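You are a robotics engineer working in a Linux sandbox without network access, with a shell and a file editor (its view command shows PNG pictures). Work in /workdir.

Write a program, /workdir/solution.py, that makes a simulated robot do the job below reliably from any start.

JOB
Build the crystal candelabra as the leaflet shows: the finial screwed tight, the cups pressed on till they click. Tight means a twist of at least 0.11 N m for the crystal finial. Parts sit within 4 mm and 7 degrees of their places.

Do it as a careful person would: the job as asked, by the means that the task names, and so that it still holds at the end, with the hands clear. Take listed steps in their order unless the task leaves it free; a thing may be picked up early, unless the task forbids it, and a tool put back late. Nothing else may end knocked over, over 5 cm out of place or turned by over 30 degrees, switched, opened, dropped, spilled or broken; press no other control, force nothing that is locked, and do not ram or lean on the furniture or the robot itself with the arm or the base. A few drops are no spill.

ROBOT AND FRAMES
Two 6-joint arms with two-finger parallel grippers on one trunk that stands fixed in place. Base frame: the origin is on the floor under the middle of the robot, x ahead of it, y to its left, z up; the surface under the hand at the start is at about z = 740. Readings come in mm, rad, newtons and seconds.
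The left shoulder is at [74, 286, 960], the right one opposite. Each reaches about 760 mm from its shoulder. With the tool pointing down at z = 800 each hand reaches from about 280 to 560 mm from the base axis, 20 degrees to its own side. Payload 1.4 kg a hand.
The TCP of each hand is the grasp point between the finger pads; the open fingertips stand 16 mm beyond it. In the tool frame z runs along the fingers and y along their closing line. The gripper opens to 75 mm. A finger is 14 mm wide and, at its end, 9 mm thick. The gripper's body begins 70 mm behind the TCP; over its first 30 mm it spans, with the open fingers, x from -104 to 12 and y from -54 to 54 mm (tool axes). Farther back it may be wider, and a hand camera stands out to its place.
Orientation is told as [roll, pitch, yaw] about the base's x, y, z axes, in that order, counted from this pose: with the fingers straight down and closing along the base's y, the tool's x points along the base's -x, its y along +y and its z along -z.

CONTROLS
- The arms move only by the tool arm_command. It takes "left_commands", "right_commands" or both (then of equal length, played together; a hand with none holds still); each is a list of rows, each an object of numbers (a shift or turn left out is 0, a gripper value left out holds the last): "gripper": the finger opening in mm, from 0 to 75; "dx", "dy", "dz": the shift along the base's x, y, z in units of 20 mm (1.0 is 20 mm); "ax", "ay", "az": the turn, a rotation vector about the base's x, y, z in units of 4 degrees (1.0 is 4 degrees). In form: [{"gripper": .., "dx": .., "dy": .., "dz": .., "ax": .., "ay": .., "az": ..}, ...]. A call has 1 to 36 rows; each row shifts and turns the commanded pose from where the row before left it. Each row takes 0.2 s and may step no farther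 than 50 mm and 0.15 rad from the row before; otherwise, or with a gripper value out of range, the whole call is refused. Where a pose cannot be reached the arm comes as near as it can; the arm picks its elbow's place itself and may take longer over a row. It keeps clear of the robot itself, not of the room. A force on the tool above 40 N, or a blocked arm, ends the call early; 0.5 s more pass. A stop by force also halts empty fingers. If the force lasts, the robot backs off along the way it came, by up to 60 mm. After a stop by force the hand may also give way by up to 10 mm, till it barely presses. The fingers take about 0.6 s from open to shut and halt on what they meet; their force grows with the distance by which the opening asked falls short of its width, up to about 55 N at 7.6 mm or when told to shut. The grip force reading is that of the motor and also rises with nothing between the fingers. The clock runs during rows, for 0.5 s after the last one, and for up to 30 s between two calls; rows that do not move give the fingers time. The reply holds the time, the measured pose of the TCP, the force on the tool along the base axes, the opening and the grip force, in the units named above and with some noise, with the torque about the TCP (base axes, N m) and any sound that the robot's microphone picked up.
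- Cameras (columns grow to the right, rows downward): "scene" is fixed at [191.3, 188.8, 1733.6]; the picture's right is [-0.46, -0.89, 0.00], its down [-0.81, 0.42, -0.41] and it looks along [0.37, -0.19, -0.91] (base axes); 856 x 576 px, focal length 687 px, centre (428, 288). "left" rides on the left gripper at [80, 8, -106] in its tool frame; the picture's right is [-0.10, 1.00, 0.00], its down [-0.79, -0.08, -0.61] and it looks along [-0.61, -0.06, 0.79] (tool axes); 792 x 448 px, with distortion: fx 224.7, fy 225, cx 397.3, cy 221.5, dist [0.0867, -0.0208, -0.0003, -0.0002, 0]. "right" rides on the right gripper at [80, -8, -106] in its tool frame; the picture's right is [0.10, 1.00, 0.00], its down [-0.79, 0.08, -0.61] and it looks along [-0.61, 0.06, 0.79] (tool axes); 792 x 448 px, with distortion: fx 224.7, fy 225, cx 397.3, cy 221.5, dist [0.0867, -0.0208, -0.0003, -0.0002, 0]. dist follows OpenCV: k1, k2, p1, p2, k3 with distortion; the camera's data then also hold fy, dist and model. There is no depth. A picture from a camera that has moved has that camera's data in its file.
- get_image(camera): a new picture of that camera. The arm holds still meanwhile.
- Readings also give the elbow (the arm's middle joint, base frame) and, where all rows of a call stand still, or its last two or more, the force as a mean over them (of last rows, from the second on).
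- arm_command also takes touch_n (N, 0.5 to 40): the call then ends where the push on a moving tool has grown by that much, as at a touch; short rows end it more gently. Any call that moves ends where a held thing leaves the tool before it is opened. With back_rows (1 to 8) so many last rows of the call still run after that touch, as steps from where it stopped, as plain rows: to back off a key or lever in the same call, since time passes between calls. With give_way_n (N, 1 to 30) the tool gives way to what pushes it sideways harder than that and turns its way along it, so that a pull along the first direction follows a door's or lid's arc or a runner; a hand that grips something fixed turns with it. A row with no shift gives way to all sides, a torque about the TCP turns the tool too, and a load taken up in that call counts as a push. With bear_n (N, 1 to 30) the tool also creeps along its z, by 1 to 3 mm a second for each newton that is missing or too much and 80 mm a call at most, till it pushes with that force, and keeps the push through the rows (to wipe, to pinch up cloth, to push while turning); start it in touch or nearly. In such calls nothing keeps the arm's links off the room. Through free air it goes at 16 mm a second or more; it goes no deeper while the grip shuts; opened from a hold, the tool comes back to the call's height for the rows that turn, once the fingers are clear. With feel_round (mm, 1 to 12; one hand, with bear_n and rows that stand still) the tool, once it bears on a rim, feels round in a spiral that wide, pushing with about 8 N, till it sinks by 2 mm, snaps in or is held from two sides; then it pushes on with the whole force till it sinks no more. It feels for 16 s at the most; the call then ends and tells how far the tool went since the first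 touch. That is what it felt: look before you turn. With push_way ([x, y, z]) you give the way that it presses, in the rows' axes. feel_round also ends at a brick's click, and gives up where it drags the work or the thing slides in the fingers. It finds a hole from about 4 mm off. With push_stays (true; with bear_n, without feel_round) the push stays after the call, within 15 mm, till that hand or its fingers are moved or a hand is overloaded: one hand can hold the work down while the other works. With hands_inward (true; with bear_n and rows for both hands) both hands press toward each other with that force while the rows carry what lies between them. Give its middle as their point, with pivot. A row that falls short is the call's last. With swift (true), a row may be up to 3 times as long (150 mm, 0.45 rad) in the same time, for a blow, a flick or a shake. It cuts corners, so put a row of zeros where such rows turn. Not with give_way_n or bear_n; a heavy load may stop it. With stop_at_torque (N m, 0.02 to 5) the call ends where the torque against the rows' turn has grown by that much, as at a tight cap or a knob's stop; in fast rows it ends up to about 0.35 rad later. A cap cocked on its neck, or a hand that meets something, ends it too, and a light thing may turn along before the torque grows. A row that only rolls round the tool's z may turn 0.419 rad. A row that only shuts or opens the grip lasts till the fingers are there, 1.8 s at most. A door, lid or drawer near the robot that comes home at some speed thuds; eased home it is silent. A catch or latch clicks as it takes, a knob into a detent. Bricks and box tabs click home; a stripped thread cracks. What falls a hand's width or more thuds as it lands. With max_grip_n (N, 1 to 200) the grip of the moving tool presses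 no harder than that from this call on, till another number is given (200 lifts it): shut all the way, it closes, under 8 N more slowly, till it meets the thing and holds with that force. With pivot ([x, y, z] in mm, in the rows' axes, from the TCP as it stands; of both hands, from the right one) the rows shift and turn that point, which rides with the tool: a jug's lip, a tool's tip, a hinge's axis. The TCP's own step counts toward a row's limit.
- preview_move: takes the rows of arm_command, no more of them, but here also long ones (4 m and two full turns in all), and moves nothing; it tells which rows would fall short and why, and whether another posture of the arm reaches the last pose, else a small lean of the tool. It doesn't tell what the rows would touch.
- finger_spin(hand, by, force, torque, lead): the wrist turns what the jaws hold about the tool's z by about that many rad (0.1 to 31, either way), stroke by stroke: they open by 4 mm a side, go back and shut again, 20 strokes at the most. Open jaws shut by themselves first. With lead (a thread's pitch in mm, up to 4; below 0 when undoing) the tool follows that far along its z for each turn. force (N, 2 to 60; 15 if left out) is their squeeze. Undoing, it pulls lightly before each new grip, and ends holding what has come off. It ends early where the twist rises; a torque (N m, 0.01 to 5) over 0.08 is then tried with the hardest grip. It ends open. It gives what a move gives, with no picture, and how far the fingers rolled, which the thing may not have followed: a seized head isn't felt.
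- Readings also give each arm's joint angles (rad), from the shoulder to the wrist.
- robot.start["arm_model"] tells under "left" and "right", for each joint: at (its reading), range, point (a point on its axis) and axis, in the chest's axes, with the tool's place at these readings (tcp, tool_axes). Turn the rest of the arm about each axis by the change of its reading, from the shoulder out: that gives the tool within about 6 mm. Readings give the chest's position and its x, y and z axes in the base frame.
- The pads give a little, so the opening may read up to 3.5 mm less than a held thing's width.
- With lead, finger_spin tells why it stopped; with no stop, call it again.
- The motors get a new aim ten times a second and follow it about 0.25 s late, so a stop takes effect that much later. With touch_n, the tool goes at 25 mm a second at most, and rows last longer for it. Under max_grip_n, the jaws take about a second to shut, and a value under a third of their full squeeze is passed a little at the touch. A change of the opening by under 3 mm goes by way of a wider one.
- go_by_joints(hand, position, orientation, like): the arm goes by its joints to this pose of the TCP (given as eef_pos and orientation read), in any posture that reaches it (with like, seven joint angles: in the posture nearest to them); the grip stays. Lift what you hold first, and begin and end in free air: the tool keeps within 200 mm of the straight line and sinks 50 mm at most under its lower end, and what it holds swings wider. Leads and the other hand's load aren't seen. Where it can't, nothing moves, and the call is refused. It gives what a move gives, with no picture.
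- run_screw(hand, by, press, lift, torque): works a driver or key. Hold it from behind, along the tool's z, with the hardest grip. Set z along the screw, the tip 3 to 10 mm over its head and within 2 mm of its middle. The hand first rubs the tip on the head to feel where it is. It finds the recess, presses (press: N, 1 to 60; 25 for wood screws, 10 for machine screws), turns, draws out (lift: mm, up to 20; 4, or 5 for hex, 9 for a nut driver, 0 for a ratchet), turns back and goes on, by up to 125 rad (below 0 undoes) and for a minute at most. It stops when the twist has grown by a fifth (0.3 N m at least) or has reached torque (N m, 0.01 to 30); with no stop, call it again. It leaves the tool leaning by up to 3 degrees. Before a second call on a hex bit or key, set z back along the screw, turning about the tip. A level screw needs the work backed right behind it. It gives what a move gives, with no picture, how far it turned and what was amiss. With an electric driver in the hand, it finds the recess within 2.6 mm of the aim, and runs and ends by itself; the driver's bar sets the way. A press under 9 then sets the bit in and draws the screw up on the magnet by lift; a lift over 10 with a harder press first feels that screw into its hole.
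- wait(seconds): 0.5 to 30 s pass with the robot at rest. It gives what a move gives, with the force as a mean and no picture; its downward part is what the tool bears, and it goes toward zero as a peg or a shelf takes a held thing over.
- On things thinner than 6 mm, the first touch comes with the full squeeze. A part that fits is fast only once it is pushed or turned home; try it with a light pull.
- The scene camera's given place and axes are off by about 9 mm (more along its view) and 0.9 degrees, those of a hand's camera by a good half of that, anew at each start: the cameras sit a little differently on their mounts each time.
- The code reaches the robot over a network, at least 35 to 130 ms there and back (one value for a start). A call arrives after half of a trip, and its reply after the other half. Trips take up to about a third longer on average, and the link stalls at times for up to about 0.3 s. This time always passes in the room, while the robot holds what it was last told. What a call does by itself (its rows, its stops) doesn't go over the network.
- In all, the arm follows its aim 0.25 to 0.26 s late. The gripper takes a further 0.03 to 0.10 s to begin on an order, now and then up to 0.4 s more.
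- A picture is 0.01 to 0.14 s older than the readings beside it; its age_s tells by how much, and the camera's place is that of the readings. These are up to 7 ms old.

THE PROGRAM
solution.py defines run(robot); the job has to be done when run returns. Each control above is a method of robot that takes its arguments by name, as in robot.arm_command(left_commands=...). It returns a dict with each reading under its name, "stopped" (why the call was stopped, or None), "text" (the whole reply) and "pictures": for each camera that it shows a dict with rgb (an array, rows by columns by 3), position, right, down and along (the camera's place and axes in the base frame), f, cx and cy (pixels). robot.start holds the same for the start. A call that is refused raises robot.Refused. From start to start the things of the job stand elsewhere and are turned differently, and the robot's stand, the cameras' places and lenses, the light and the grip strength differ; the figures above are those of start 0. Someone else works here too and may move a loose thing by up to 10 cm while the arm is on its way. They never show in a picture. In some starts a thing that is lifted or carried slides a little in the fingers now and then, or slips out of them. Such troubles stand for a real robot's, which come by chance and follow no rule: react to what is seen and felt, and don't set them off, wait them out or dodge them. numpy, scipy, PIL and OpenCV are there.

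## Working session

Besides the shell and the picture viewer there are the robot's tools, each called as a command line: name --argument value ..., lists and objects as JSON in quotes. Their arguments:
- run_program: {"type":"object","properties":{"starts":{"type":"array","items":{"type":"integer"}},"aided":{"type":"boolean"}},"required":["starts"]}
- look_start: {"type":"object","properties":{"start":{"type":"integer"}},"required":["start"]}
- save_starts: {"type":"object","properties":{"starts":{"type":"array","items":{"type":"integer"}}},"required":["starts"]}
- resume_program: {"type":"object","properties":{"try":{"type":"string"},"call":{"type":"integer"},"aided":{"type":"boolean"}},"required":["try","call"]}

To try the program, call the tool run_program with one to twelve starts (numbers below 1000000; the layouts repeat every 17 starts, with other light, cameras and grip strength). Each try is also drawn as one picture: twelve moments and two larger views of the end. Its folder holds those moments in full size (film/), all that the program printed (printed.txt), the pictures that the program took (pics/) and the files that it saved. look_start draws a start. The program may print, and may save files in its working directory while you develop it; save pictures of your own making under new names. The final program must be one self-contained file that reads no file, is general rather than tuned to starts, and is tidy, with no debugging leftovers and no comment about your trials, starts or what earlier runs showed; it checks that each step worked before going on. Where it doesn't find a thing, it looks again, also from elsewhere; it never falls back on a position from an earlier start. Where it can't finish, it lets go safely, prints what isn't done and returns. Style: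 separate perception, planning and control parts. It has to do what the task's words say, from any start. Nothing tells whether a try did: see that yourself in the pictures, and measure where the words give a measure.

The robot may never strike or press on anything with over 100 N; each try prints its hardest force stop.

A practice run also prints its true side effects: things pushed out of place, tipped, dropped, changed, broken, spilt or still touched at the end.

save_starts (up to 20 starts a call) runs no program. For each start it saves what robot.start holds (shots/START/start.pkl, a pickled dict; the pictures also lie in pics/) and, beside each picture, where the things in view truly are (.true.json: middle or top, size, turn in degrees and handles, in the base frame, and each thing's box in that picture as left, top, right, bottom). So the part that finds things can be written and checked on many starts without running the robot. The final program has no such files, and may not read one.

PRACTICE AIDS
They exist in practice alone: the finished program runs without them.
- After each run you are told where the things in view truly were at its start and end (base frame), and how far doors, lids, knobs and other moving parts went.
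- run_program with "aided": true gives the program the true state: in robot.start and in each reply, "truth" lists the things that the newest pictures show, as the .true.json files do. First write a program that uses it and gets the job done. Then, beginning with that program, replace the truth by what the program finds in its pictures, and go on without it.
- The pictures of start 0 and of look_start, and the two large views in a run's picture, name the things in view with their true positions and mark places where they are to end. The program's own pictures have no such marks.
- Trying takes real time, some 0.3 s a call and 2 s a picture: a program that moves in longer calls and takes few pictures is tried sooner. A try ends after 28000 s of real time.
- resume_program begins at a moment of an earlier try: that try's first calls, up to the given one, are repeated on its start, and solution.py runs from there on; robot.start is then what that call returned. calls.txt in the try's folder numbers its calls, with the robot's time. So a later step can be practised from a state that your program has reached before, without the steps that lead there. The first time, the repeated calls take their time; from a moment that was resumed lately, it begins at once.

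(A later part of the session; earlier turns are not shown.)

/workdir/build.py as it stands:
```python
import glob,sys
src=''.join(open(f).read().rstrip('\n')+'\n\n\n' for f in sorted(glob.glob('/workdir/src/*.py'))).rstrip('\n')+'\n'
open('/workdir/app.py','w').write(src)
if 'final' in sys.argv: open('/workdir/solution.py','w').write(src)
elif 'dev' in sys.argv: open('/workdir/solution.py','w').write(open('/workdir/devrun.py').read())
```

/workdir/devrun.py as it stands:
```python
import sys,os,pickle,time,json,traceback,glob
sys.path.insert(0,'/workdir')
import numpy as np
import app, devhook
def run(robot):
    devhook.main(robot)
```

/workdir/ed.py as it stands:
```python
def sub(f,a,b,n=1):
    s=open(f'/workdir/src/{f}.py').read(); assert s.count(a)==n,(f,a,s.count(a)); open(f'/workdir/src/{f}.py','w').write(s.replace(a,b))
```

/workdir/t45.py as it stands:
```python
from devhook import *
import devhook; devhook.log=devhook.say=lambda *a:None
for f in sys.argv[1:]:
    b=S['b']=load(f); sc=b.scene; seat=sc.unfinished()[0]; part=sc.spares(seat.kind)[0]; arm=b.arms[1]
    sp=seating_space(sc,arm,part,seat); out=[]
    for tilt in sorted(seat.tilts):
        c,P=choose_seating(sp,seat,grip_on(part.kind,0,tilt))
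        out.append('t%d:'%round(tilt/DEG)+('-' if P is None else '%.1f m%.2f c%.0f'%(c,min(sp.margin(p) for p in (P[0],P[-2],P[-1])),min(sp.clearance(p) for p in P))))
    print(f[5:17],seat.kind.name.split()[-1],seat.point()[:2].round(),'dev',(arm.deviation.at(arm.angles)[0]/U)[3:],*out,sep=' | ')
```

View /workdir/runs/040_start508/film.png

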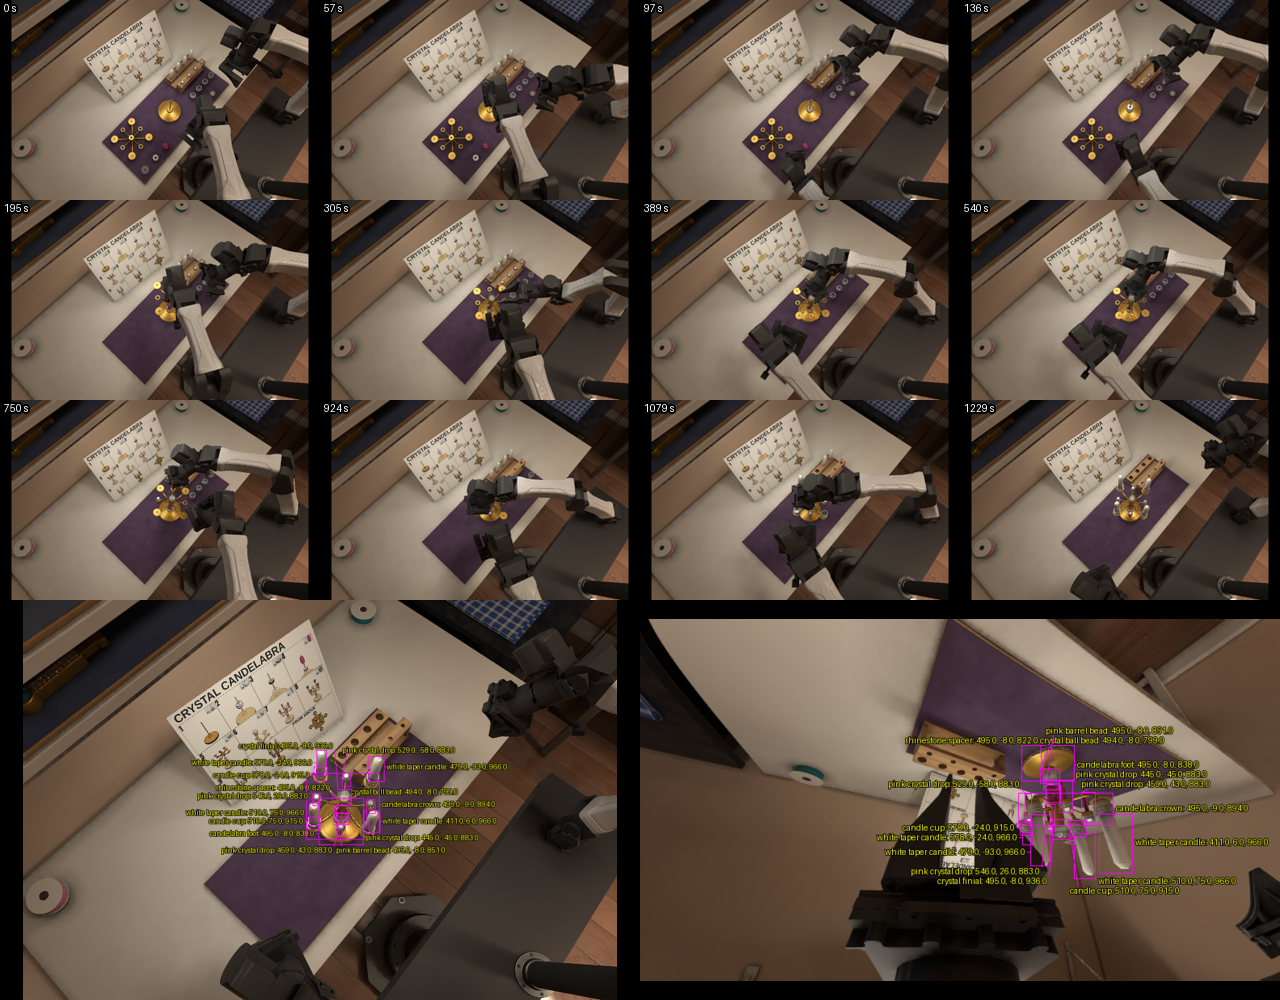

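```bash
cd /workdir && ls runs/040_start508/film start0 start0/pics; cat start0/pics/000_scene.json | head -c 1500
```

```text
runs/040_start508/film:
00_0s.png
01_57s.png
02_97s.png
03_136s.png
04_195s.png
05_305s.png
06_389s.png
07_540s.png
08_750s.png
09_924s.png
10_1079s.png
11_1229s.png

start0:
pics

start0/pics:
000_left.json
000_left.png
000_right.json
000_right.png
000_scene.json
000_scene.png
{"position": [191.3, 188.8, 1733.6], "right": [-0.4571, -0.8894, 0.0], "down": [-0.8103, 0.4164, -0.4124], "along": [0.3668, -0.1885, -0.911], "f": 687.3, "cx": 428.0, "cy": 288.0, "age_s": 0.1}
```

```bash
cd /workdir; ls; wc -l src/*.py; grep -n "LEAST_STRAIN\|def strain" -n src/*.py
```

```text
D.json
F.json
__pycache__
app.py
ba.py
brief.py
build.py
devhook.py
devkit.py
devrun.py
dv.py
ed.py
exp1.py
exp2.py
explib.py
fba.py
keep
keep.sh
kin.py
pics
plan.py
poses.pkl
runs
scan.py
shots
solution.py
src
stage.py
start0
t1.py
t10.py
t11.py
t12.py
t13.py
t14.py
t15.py
t16.py
t17.py
t18.py
t19.py
t2.py
t20.py
t21.py
t22.py
t23.py
t24.py
t25.py
t26.py
t27.py
t28.py
t29.py
t3.py
t30.py
t31.py
t32.py
t33.py
t4.py
t40.py
t41.py
t42.py
t43.py
t44.py
t45.py
t5.py
t6.py
t7.py
t8.py
t9.py
tidy1.py
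tmp
tools.py
unused.py
   321 src/10_geometry.py
   202 src/20_kit.py
   289 src/30_fit.py
   211 src/35_find.py
   286 src/38_scene.py
    92 src/40_arm_model.py
   492 src/50_plan.py
   220 src/60_control.py
   489 src/70_job.py
  2602 total
src/50_plan.py:53:    LEAST_STRAIN, ARM_GAP = 0.68, 6.0
src/50_plan.py:111:    def strain(self, poses):
src/50_plan.py:225:        if cost + Space.LEAST_STRAIN < best[0]:
src/50_plan.py:390:            spare = best[0] - crossing - tilt_cost - Space.LEAST_STRAIN
src/50_plan.py:391:            options = takings(arm, part, frame, tilt) if spare > Space.LEAST_STRAIN else []
```

```bash
cd /workdir; cat src/50_plan.py
```

```text
# ========================================================================= planning

LOOK_HEIGHT, HOVER = 55.0, 20.0
NARROW_COST, SET_DOWN_COST, NIP_COST = 6.0, 10.0, 20.0


def tool_axes(yaw, tilt):
    """The fingers pointing down, tilted forward and then turned about the vertical."""
    return turn(UP * yaw) @ turn((0, -tilt, 0)) @ FINGERS_DOWN


def yaw_and_tilt(hand):
    return np.arctan2(-hand[0, 1], hand[1, 1]), np.arctan2(-hand[2, 0], -hand[2, 2])


def grip_on(kind, yaw, tilt):
    """The pose of the hand that holds a part, in the part's frame."""
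    axes = tool_axes(yaw, tilt)
    return pose(UP * kind.grip_height - axes[:, 2] * kind.grip_depth, axes)


def centred(held, kind):
    """A part's pose in the tool frame once the closing fingers have lined it up between them."""
    middle = place(held, UP * kind.grip_height)
    held = turned(held, swing(held[:3, 2], held[:3, 2] * (1, 0, 1)), middle)
    return shifted(held, middle * (0, -1, 0))


def between(start, end, spacing):
    """Poses from start to end at about that spacing, a degree counting as 5 mm."""
    step = difference(end, start)
    count = int(np.ceil(max(np.linalg.norm(step[:3]), 290 * np.linalg.norm(step[3:]), 1) / spacing))
    return [stepped(start, step * k / count) for k in range(1, count + 1)]


def carrying(hand, part, goal):
    """The hand's pose that brings the part which it holds to the goal, with the least turn."""
    held = hand @ part.local
    hand = turned(hand, swing(held[:3, 2], goal[:3, 2]), held[:3, 3])
    if part.kind.yaw_period:
        twist = wrapped(yaw_of(goal) - yaw_of(hand @ part.local), part.kind.yaw_period)
        hand = turned(hand, UP * twist, held[:3, 3])
    return shifted(hand, goal[:3, 3] - held[:3, 3])


class Space:
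    """The room that one hand has among the things and beside the points on the other arm.

    Whatever lies close to the rest, the spot on which a part is taken or set, is left out.
    The gaps to the other arm and the trunk widen each time that the robot has stopped for one.
    """

    LEAST_STRAIN, ARM_GAP = 0.68, 6.0
    TRUNK_FRONT, TRUNK_TOP, MOTOR_RADIUS = 104.0, 1180.0, 62.0

    def __init__(self, scene, arm, opening=None, leave=(), other_arm=(), rest=None):
        self.scene, self.arm = scene, arm
        self.shells = arm.gripper.shells(arm.width if opening is None else opening)
        clouds = [np.zeros((0, 3))]
        for thing in scene.things:
            if thing.parent is arm.gripper and thing not in leave:
                self.shells += [(thing.local, hull) for hull in thing.kind.envelope]
            elif thing not in leave:
                clouds.append(place(thing.world, thing.kind.skin))
        points = np.vstack(clouds)
        if rest is not None:
            x, y, z = (points - rest).T
            points = points[(np.hypot(x, y) > 32) | (np.abs(z + 7) > 9)]
        self.points = np.vstack([points, np.reshape(other_arm, (-1, 3))])
        caution = min(arm.link.near_misses, 3)
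        self.arm_gap, self.front = self.ARM_GAP + 12 * caution, self.TRUNK_FRONT + 5 * caution
        self.pads = np.repeat([0, self.arm_gap], [len(points), len(other_arm)])
        self.corners = np.vstack([place(frame, hull.corners) for frame, hull in self.shells])

    def clearance(self, hand, enough=30.0):
        """The distance from the hand in that pose to the nearest thing, or to the leaflet."""
        points = unplace(hand, self.points)
        beyond = unplace(self.scene.mat.world, place(hand, self.corners))[:, 0].max()
        nearest = min(enough, MAT_SIZE[0] / 2 + 70 - beyond)
        for frame, hull in self.shells:
            offsets, reach = points - place(frame, hull.centre), hull.radius + self.arm_gap
            near = np.einsum('ij,ij->i', offsets, offsets) < (reach + nearest) ** 2
            if near.any():
                gaps = hull.distance(unplace(frame, points[near])) - self.pads[near]
                nearest = min(nearest, gaps.min())
        return nearest

    def height(self, hand):
        corners = place(hand, self.corners)
        return (corners[:, 2] - self.scene.ground(corners)).min()

    def margin(self, hand):
        """How much room the arm has with the hand in that pose; negative if it can't get there.

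        That is the room of its joints, unless the wrist's motor is nearer to a thing or the back
        of the hand nearer to the trunk. Of those gaps, 60 mm count as one rad.
        """
        angles = self.arm.posture(hand)
        if angles is None:
            return -1.0
        reading, _, joints = self.arm.chain.forward(angles)
        motor = place(hand, unplace(reading, joints[4]))
        x, _, z = place(reading, self.corners).T
        gaps = np.r_[np.linalg.norm(self.points - motor, axis=1) - self.pads - self.MOTOR_RADIUS,
                     x[z < self.TRUNK_TOP] - self.front]
        return min(self.arm.chain.margin(angles), gaps.min(initial=60) / 60)

    def is_roomy(self, hand):
        return self.clearance(hand) > 25 and self.margin(hand) > 0.03

    def strain(self, poses):
        """A cost for working in these poses.

        It is high near the joints' stops, near other things, and near a grip that has been tried.
        """
        gap, margin = 25.0, 0.5
        for hand in poses[::-1]:
            gap = self.clearance(hand, gap)
            if gap < 1.5 or self.height(hand) < -1:
                return np.inf
        for hand in (poses[0], poses[-2], poses[-1]):
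            margin = min(margin, self.margin(hand))
            if margin < 0.02:
                return np.inf
        novelty = [np.linalg.norm(difference(poses[-1], hand) / freedom(20, 25, 25))
                   for hand in self.arm.tried]
        return 0.1 / margin + 12 / gap + 4 * np.exp(-np.square(novelty)).sum()


def park_pose(arm):
    """A pose high on the arm's own side, clear of all the work."""
    side = np.sign(arm.shoulder[1])
    return pose((340, 325 * side, TABLE_HEIGHT + 260), tool_axes(-20 * DEG * side, 25 * DEG))


def detours(space, end, level):
    """An end of a way, and poses to go round by: drawn in or aside, raised to the level or above.

    From low beside the foot, the hand may also be drawn out from under the crown. The parking
    pose serves where the wrist can't turn the short way round.
    """
    inward = unit((space.arm.shoulder - end[:3, 3]) * (1, 1, 0))
    rises = {0.0} | {level - end[2, 3] + extra for extra in (0, 35, 70, 120)}
    shifts = [UP * rise + inward * back
              for rise in sorted(rises) for back in (0, 70, 140) if rise or back]
    shifts += [(np.cross(UP, inward) * side + inward + UP) * 60 for side in (1, -1)]
    offset = end[:3, 3] - space.scene.foot.position
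    if np.linalg.norm(offset) < 190 and offset[2] < 130:
        shifts += [unit(offset * (1, 1, 0)) * out + UP * rise
                   for out in (50, 100) for rise in (15, 80)]
    return [end, park_pose(space.arm)] + [shifted(end, shift) for shift in shifts]


def length_of(way):
    return sum(np.linalg.norm(a[:3, 3] - b[:3, 3]) + 10 for a, b in zip(way, way[1:]) if a is not b)


def choose_route(space, goal):
    """The shortest clear way to the goal through at most two other poses.

    The room that it leaves may be as small as that at either end, but grows away from them.
    """
    arm, start = space.arm, space.arm.gripper.world
    if space.clearance(goal) < 0:
        raise Trouble(f'the place for the {arm.side} hand is not free')
    room_at_ends = np.array([(space.clearance(end), space.height(end)) for end in (start, goal)])
    ends, shortfalls = np.array([start[:3, 3], goal[:3, 3]]), {}
    cramped = space.margin(start) - 0.03

    def shortfall(a, b):
        """By how much the leg from a to b lacks room at the worst; infinite if by much."""
        worst = 0.0
        for hand in between(a, b, 14):
            away = np.linalg.norm(ends - hand[:3, 3], axis=1, keepdims=True)
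            gap, height = np.minimum((room_at_ends - 2 + 0.2 * away).min(axis=0), 24)
            worst = max(worst, gap - space.clearance(hand, 24), height - space.height(hand))
            if worst > 10:
                return np.inf
        for hand in between(a, b, 35):
            if space.margin(hand) < min(0, cramped + np.linalg.norm(hand[:3, 3] - ends[0]) / 400):
                return np.inf
        return worst

    def is_clear(a, b, allowed):
        if a is not b and (id(a), id(b)) not in shortfalls:
            shortfalls[id(a), id(b)] = shortfall(a, b)
        return a is b or shortfalls[id(a), id(b)] < allowed

    level = ends[:, 2].max()
    ways = sorted(itertools.product([start], detours(space, start, level),
                                    detours(space, goal, level), [goal]), key=length_of)
    for allowed, (_, a, b, _) in itertools.product((0.5, 5, 10), ways):
        if all(is_clear(*leg, allowed) for leg in ((start, a), (b, goal), (a, b))):
            return [hand for hand in (a, b) if hand is not start and hand is not goal] + [goal]
    raise Trouble(f'the {arm.side} hand has no clear way')


def retreats(space):
    """Poses to which the hand can be drawn out of the work: if there is room, along its fingers."""
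    hand = space.arm.gripper.world
    ahead = heading(yaw_and_tilt(hand)[0])

    def room(way):
        return min(min(space.clearance(passed, 3), 60 * space.margin(passed))
                   for passed in between(hand, shifted(hand, 45 * way), 15))

    ways = unit([-hand[:3, 2], UP, UP - ahead, 0.35 * UP - ahead, UP + 0.4 * ahead])
    return [shifted(hand, 45 * way) for way in sorted(ways, key=room, reverse=True)]


def bearing(arm, point):
    return azimuth(point - arm.shoulder)


def awkwardness(arm, hand):
    """A cost for how far the hand is turned away from the direction in which its arm reaches."""
    off = wrapped(yaw_and_tilt(hand)[0] - bearing(arm, hand[:3, 3]))
    return 0.5 * off ** 2 if abs(off) < 112 * DEG else np.inf


def least_strained(space, options, bound=np.inf):
    """Of the options, each a cost and poses, the one with the least sum of cost and strain."""
    best = (bound, None)
    for cost, poses in sorted(options, key=first):
        if cost + Space.LEAST_STRAIN < best[0]:
            best = min(best, (cost + space.strain(poses), poses), key=first)
    return best if best[1] else (np.inf, None)


def overreach(arm, part):
    """A cost for how far a part lies on the other arm's side."""
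    return max(0, -part.position[1] * np.sign(arm.shoulder[1])) / 50


def ledge_under(kind, point):
    """Where a part that stands or hangs with its base at the point is borne."""
    return point + UP * kind.sunk * (kind is DROP)


def release_height(seat, grip):
    """How far above its place a part is let go. The hand must not meet the rod or the mat."""
    if seat.kind not in BEADS:
        return 2.0 if seat.kind is DROP else 0.0
    over_rod = seat.depth - grip[2, 3] - 56 / max(-grip[2, 2], 0.1)
    over_mat = 15 - seat.local[2, 3] - place(grip, (102, 0, -95))[2]
    return max(0.0, over_rod, over_mat)


def seating_space(scene, arm, part, seat):
    rest = ledge_under(part.kind, seat.point())
    return Space(scene, arm, part.kind.width + 12, [part], rest=rest)


def choose_seating(space, seat, grip):
    """The easiest poses through which a hand with that grip seats a part, after their cost."""
    if seat.kind.yaw_period:
        spins = np.arange(4) * seat.kind.yaw_period
    else:
        spins = (bearing(space.arm, seat.point()) - yaw_of(seat.frame()) - yaw_and_tilt(grip)[0]
                 + np.arange(-96, 97, 12) * DEG)
    options = []
    for spin in spins if 10 * DEG < yaw_and_tilt(grip)[1] < 108 * DEG else []:
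        high, low = (seat.frame(height) @ upright(0, 0, 0, spin) @ grip
                     for height in (seat.depth + HOVER, release_height(seat, grip)))
        options.append((awkwardness(space.arm, low),
                        [high, *between(high, low, 30), drawn_back(low, 45)]))
    return least_strained(space, options)


def settlings(kind, tilt):
    """Ways to set down a part held at that tilt: cost, the hand's tilt and turn, the part's rest.

    The best leave it upright, or else lying with its top away from the arm.
    """
    options = []
    for rest in {*kind.rests, *-kind.rests}:
        lying = abs(np.sin(rest)) > 0.1
        tolerance = 15 * DEG if lying else 32 * DEG * kind.radius / kind.height
        for hand_tilt in {np.clip(wrapped(tilt - rest), -limit * DEG, (15 + limit) * DEG)
                          for limit in (15, 30)}:
            miss = wrapped(tilt - rest - hand_tilt) / tolerance
            for off in np.array([0, 40, -40, 70, -70, 100, -100]) * DEG:
                top = lying * wrapped(off + np.pi * (rest < 0))
                cost = 0.5 * rest ** 2 + 1.2 * top ** 2 + miss ** 2 + 0.3 * off ** 2
                options.append((cost, hand_tilt, off, rest))
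    return sorted(options)


def choose_set_down(scene, arm, part):
    """Poses through which the hand sets its part down on the mat, with room to take it anew."""
    kind = part.kind
    taken = np.vstack([place(thing.world, thing.kind.skin) for thing in scene.things
                       if thing is not part])
    ways, options = settlings(kind, yaw_and_tilt(inverse(part.local))[1])[:12], []
    for spot in place(scene.mat.world, [(x, y, 0) for x in (-110, -70, -30, 40)
                                        for y in range(-300, 301, 40)]):
        room = np.hypot(*(taken - spot)[:, :2].T).min() - max(kind.radius, kind.height / 2)
        away = np.linalg.norm((spot - arm.shoulder)[:2])
        for cost, tilt, off, rest in ways if room > 15 and away < 500 else []:
            yaw = bearing(arm, spot) + off
            hand = pose(rotation=tool_axes(yaw, tilt))
            hand = shifted(hand, spot - kind.middle(hand @ part.local))
            lowest = min(kind.lowest(hand @ part.local), place(hand, FINGERTIPS)[:, 2].min())
            hand = raised(hand, scene.level + 1.5 - lowest)
            again = tool_axes(yaw + np.pi * (rest < 0), (-10 if rest else 40) * DEG)
            again = pose(spot + UP * 20, again)
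            poses = [raised(hand, LOOK_HEIGHT), raised(again, LOOK_HEIGHT), again, hand,
                     drawn_back(hand, 45)]
            options.append((cost + 60 / room + away / 200, poses))
    poses = least_strained(Space(scene, arm, kind.width + 12, [part]), options)[1]
    if poses is None:
        raise Trouble(f'there is no room to set the {part.name} down')
    return poses[0], poses[-2]


def takings(arm, part, frame, tilt):
    """Ways to take a part in that frame at that tilt against it: their cost and the hand's poses.

    The hand comes from above, or else from behind.
    """
    kind, on_end = part.kind, abs(frame[2, 2]) > 0.97
    ahead = (heading(bearing(arm, frame[:3, 3])) if on_end else -UP) @ frame[:3, :3]
    lift = max(LOOK_HEIGHT, kind.sunk + 15 if part.parent else 0)
    floor, options = kind.lowest(frame), []
    for spin in azimuth(ahead) + np.arange(0, 360, 12 if on_end else 180) * DEG:
        hand = frame @ grip_on(kind, spin, tilt)
        hand = raised(hand, max(0, floor + 1.5 - place(hand, FINGERTIPS)[:, 2].min()))
        cost, (yaw, hand_tilt) = awkwardness(arm, hand), yaw_and_tilt(hand)
        if np.isfinite(cost) and -38 * DEG < hand_tilt < 63 * DEG:
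            ways = [(0, UP)] + [(1.5, unit(0.35 * UP - heading(yaw)))] * (part.parent is None)
            options += [(cost + extra, [shifted(hand, way * lift), shifted(hand, way * 25), hand])
                        for extra, way in ways]
    return options


def nips(arm, part, opening):
    """Ways to nip a loose part with the fingertips, if need be askew or near an end.

    Each is a cost and the hand's poses. The hand comes along its fingers, or from behind.
    """
    kind, floor, options = part.kind, part.kind.lowest(part.world), []
    for share, off, tilt, lean in itertools.product(
            (0.5, 0.8, 0.2), np.arange(-100, 101, 10) * DEG,
            np.array([55, 50, 45, 35, 20, 0, -25]) * DEG, np.arange(-45, 46, 15) * DEG):
        point = place(part.world, UP * share * kind.height)
        yaw = bearing(arm, point) + off
        axes = turn(heading(yaw) * lean) @ tool_axes(yaw, tilt)
        hand = pose(point - 11 * axes[:, 2], axes)
        lowest = place(hand, FINGERTIPS)[:, 2].min() - (opening / 2 + 7) * abs(axes[2, 1])
        if lowest > floor - 4:
            hand = raised(hand, max(0, floor + 1.5 - lowest))
            skew = np.arcsin(np.clip(axes[:, 1] @ part.world[:3, 2], -1, 1))
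            cost = (4 * lean ** 2 + 2 * np.sin(2 * skew) ** 2 + 0.5 * off ** 2 + abs(share - 0.5)
                    + 2 * overreach(arm, part))
            options += [(cost, [shifted(hand, way * LOOK_HEIGHT), shifted(hand, way * 25), hand])
                        for way in (-axes[:, 2], unit(0.35 * UP - heading(yaw)))]
    return options


class Taking:
    """How an arm takes a part that it sees in that frame: the hand's opening and its poses.

    A rough one is only good for drawing the part into the open.
    """

    def __init__(self, arm, part, frame, opening, poses, rough=False):
        self.arm, self.part, self.frame, self.opening, self.poses = arm, part, frame, opening, poses
        self.rough = rough
        self.grip = inverse(frame) @ poses[-1]
        self.way_out = unit(poses[0][:3, 3] - poses[-1][:3, 3])


def easiest_taking(scene, part, narrow, bound):
    """The cost of the easiest way to take the part for its seat, if under the bound, and that way.

    A grip with which the hand can't seat the part is the last choice, for it needs setting down.
    With narrow, the fingers open less, and may brush what stands beside the part.
    """
    kind, seat, best = part.kind, scene.seat_for(part), (bound, None)
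    tilts = [(0.15 * rank, tilt) for rank, tilt in enumerate(seat.tilts)]
    tilts += sorted((1.5 + min(abs(tilt - seat.tilts[0]), 1.5), tilt)
                    for tilt in np.arange(-180, 180, 10) * DEG)
    frames = [part.world] + [kind.flipped(part.world)] * (kind in BEADS)
    for arm in sorted(scene.arms, key=lambda arm: np.linalg.norm(part.position - arm.shoulder)):
        crossing = overreach(arm, part)
        at_part = Space(scene, arm, kind.width + (3 if narrow else 20), [part],
                        rest=ledge_under(kind, part.position) if part.parent else None)
        at_seat = seating_space(scene, arm, part, seat)
        for (tilt_cost, tilt), frame in itertools.product(tilts, frames):
            spare = best[0] - crossing - tilt_cost - Space.LEAST_STRAIN
            options = takings(arm, part, frame, tilt) if spare > Space.LEAST_STRAIN else []
            for group in [[option] for option in options] if kind.yaw_period else [options]:
                cost, poses = least_strained(at_part, group, spare)
                if poses:
                    taking = Taking(arm, part, frame, kind.width + (11 if narrow else 20), poses)
                    onward = min(choose_seating(at_seat, seat, taking.grip)[0],
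                                 SET_DOWN_COST + 2 * settlings(kind, tilt)[0][0])
                    best = min(best, (crossing + tilt_cost + cost + onward, taking), key=first)
    return best


def easiest_nip(scene, parts, bound):
    """The easiest rough taking of one of the parts, or None if none costs less than the bound."""
    best = None
    for part, arm, spare in itertools.product(parts, scene.arms, (24, 11)):
        opening = part.kind.width + spare
        cost, poses = least_strained(Space(scene, arm, opening), nips(arm, part, opening), bound)
        if poses:
            bound, best = cost, Taking(arm, part, part.world, opening, poses, rough=True)
    return best


def choose_taking(scene, parts):
    """How to take one of the parts, upright and near ones first, or else to nip a loose one."""
    parts = sorted(parts, key=lambda part: np.hypot(*part.position[:2]) + 1e3 * lean_of(part.world))
    bound, best = np.inf, None
    for narrow, (rank, part) in itertools.product((False, True), enumerate(parts)):
        extra = 2 * rank + NARROW_COST * narrow
        cost, taking = easiest_taking(scene, part, narrow, bound - extra)
        if taking:
            bound, best = cost + extra, taking
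    loose = [part for part in parts if part.parent is None and bound > NIP_COST]
    return easiest_nip(scene, loose, bound - NIP_COST) or best


def watch_poses(arm, target, other_eye):
    """Poses from which to watch the target, with costs: best near and across the other's sight."""
    options = [(-0.4, arm.gripper.world)]
    for yaw in bearing(arm, target) + np.arange(-60, 61, 20) * DEG:
        for tilt, back, up in ((25, 70, 50), (25, 105, 70), (35, 80, 30), (35, 115, 50),
                               (35, 130, 60), (35, 150, 70), (35, 170, 75), (35, 190, 80),
                               (35, 225, 90), (35, 265, 100)):
            position = target - heading(yaw) * back + UP * up
            options.append((0.0, pose(position, tool_axes(yaw, tilt * DEG))))
    for cost, hand in options:
        eye = hand @ arm.gripper.camera.local
        sight = target - eye[:3, 3]
        in_line = np.cos(azimuth(sight) - azimuth(target - other_eye)) ** 2
        off_centre = 1 - unit(sight) @ eye[:3, 2]
        yield cost + np.linalg.norm(sight) / 120 + 2.5 * in_line + 6 * off_centre, hand


def choose_watch_pose(scene, arm, worker, poses, opening, points):
    """A pose from which the arm's camera sees the points, clear of the working hand.

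    That one goes through the poses, and works in the first.
    """
    swept = np.vstack([worker.skin(hand, opening) for hand in poses] + [points])
    space = Space(scene, arm, FULL_OPENING, other_arm=swept)
    covers = [Body('', [hull], poses[0] @ frame) for frame, hull in worker.gripper.shells(opening)]
    covers += [thing for thing in scene.things if thing.parent is not worker.gripper]
    other_eye = place(poses[0], worker.gripper.camera.local[:3, 3])
    (mount, _), *shells = arm.gripper.shells(FULL_OPENING)
    best = (np.inf, None)
    for cost, hand in sorted(watch_poses(arm, points.mean(axis=0), other_eye), key=first):
        if cost < best[0] and space.is_roomy(hand):
            own = [Body('', [hull], hand @ frame) for frame, hull in shells]
            hidden = behind(place(hand, mount[:3, 3]), points, covers + own)
            best = min(best, (cost + 3 * hidden.mean(), hand), key=first)
    if best[1] is None:
        raise Trouble(f'the {arm.side} hand finds no place to watch from')
    return best[1]


# Places over the mat's left half, as ahead, across, height and yaw in degrees, a row for a tour.
LOOKOUTS = (((-110, 230, 215, 0), (-130, 110, 215, -10)),
            ((-40, 300, 190, -35), (-150, 40, 190, -25), (0, 170, 230, -45)),
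            ((-170, 300, 200, 15), (-60, 200, 170, 30), (-170, 150, 160, -40)))


def lookouts(scene, arm, tour):
    """Free poses from which the hand's camera looks over its side of the mat."""
    side, space, poses = np.sign(arm.shoulder[1]), Space(scene, arm, 20), []
    for ahead, across, height, yaw in LOOKOUTS[tour % len(LOOKOUTS)]:
        axes = tool_axes(side * yaw * DEG, 18 * DEG)
        hands = [scene.mat.world @ pose((ahead - back, side * across, height), axes)
                 for back in (0, 40, 80)]
        poses += [hand for hand in hands if space.is_roomy(hand)][:1]
    return poses


def stroke_range(space, seat, tilt):
    """The widest run of yaws through which the hand can turn a part on its seat and leave it."""
    yaws = bearing(space.arm, seat.point()) - yaw_of(seat.frame()) + np.arange(-60, 61, 10) * DEG
    hands = [seat.frame(4) @ grip_on(seat.kind, yaw, tilt) for yaw in yaws]
    free = [min(space.margin(hand), space.margin(drawn_back(hand, 45))) > 0.06
            and space.clearance(hand) > 8 for hand in hands]
    runs = [(j - i, yaws[i], yaws[j]) for i in range(len(yaws)) for j in range(i + 2, len(yaws))
            if all(free[i:j + 1])]
    if not runs:
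        raise Trouble(f'there is no room to turn the {seat.kind.name}')
    return max(runs)[1:]
```

```bash
cd /workdir; export OMP_NUM_THREADS=1 OPENBLAS_NUM_THREADS=1; cp -r src /tmp/src_040; python3 t45.py runs/040_start503/state_323_finial.pkl 2>&1 | tail -15; python3 - <<'E'
from ed import sub
sub('50_plan', "return 0.1 / margin + 12 / gap", "return 0.03 / margin ** 2 + 12 / gap")
sub('50_plan', "LEAST_STRAIN, ARM_GAP = 0.68, 6.0", "LEAST_STRAIN, ARM_GAP = 0.6, 6.0")
E
python3 build.py dev; python3 t45.py runs/040_start503/state_323_finial.pkl 2>&1 | tail -15
```

```text
040_start503 | drop | [539.  16.] | dev | [-0.8  2.   1.3] | t25:- | t30:- | t35:2.3 m0.12 c9 | t40:2.5 m0.49 c5 | t45:-
040_start503 | drop | [539.  16.] | dev | [-0.8  2.   1.3] | t25:- | t30:- | t35:3.6 m0.12 c9 | t40:2.4 m0.49 c5 | t45:-
```

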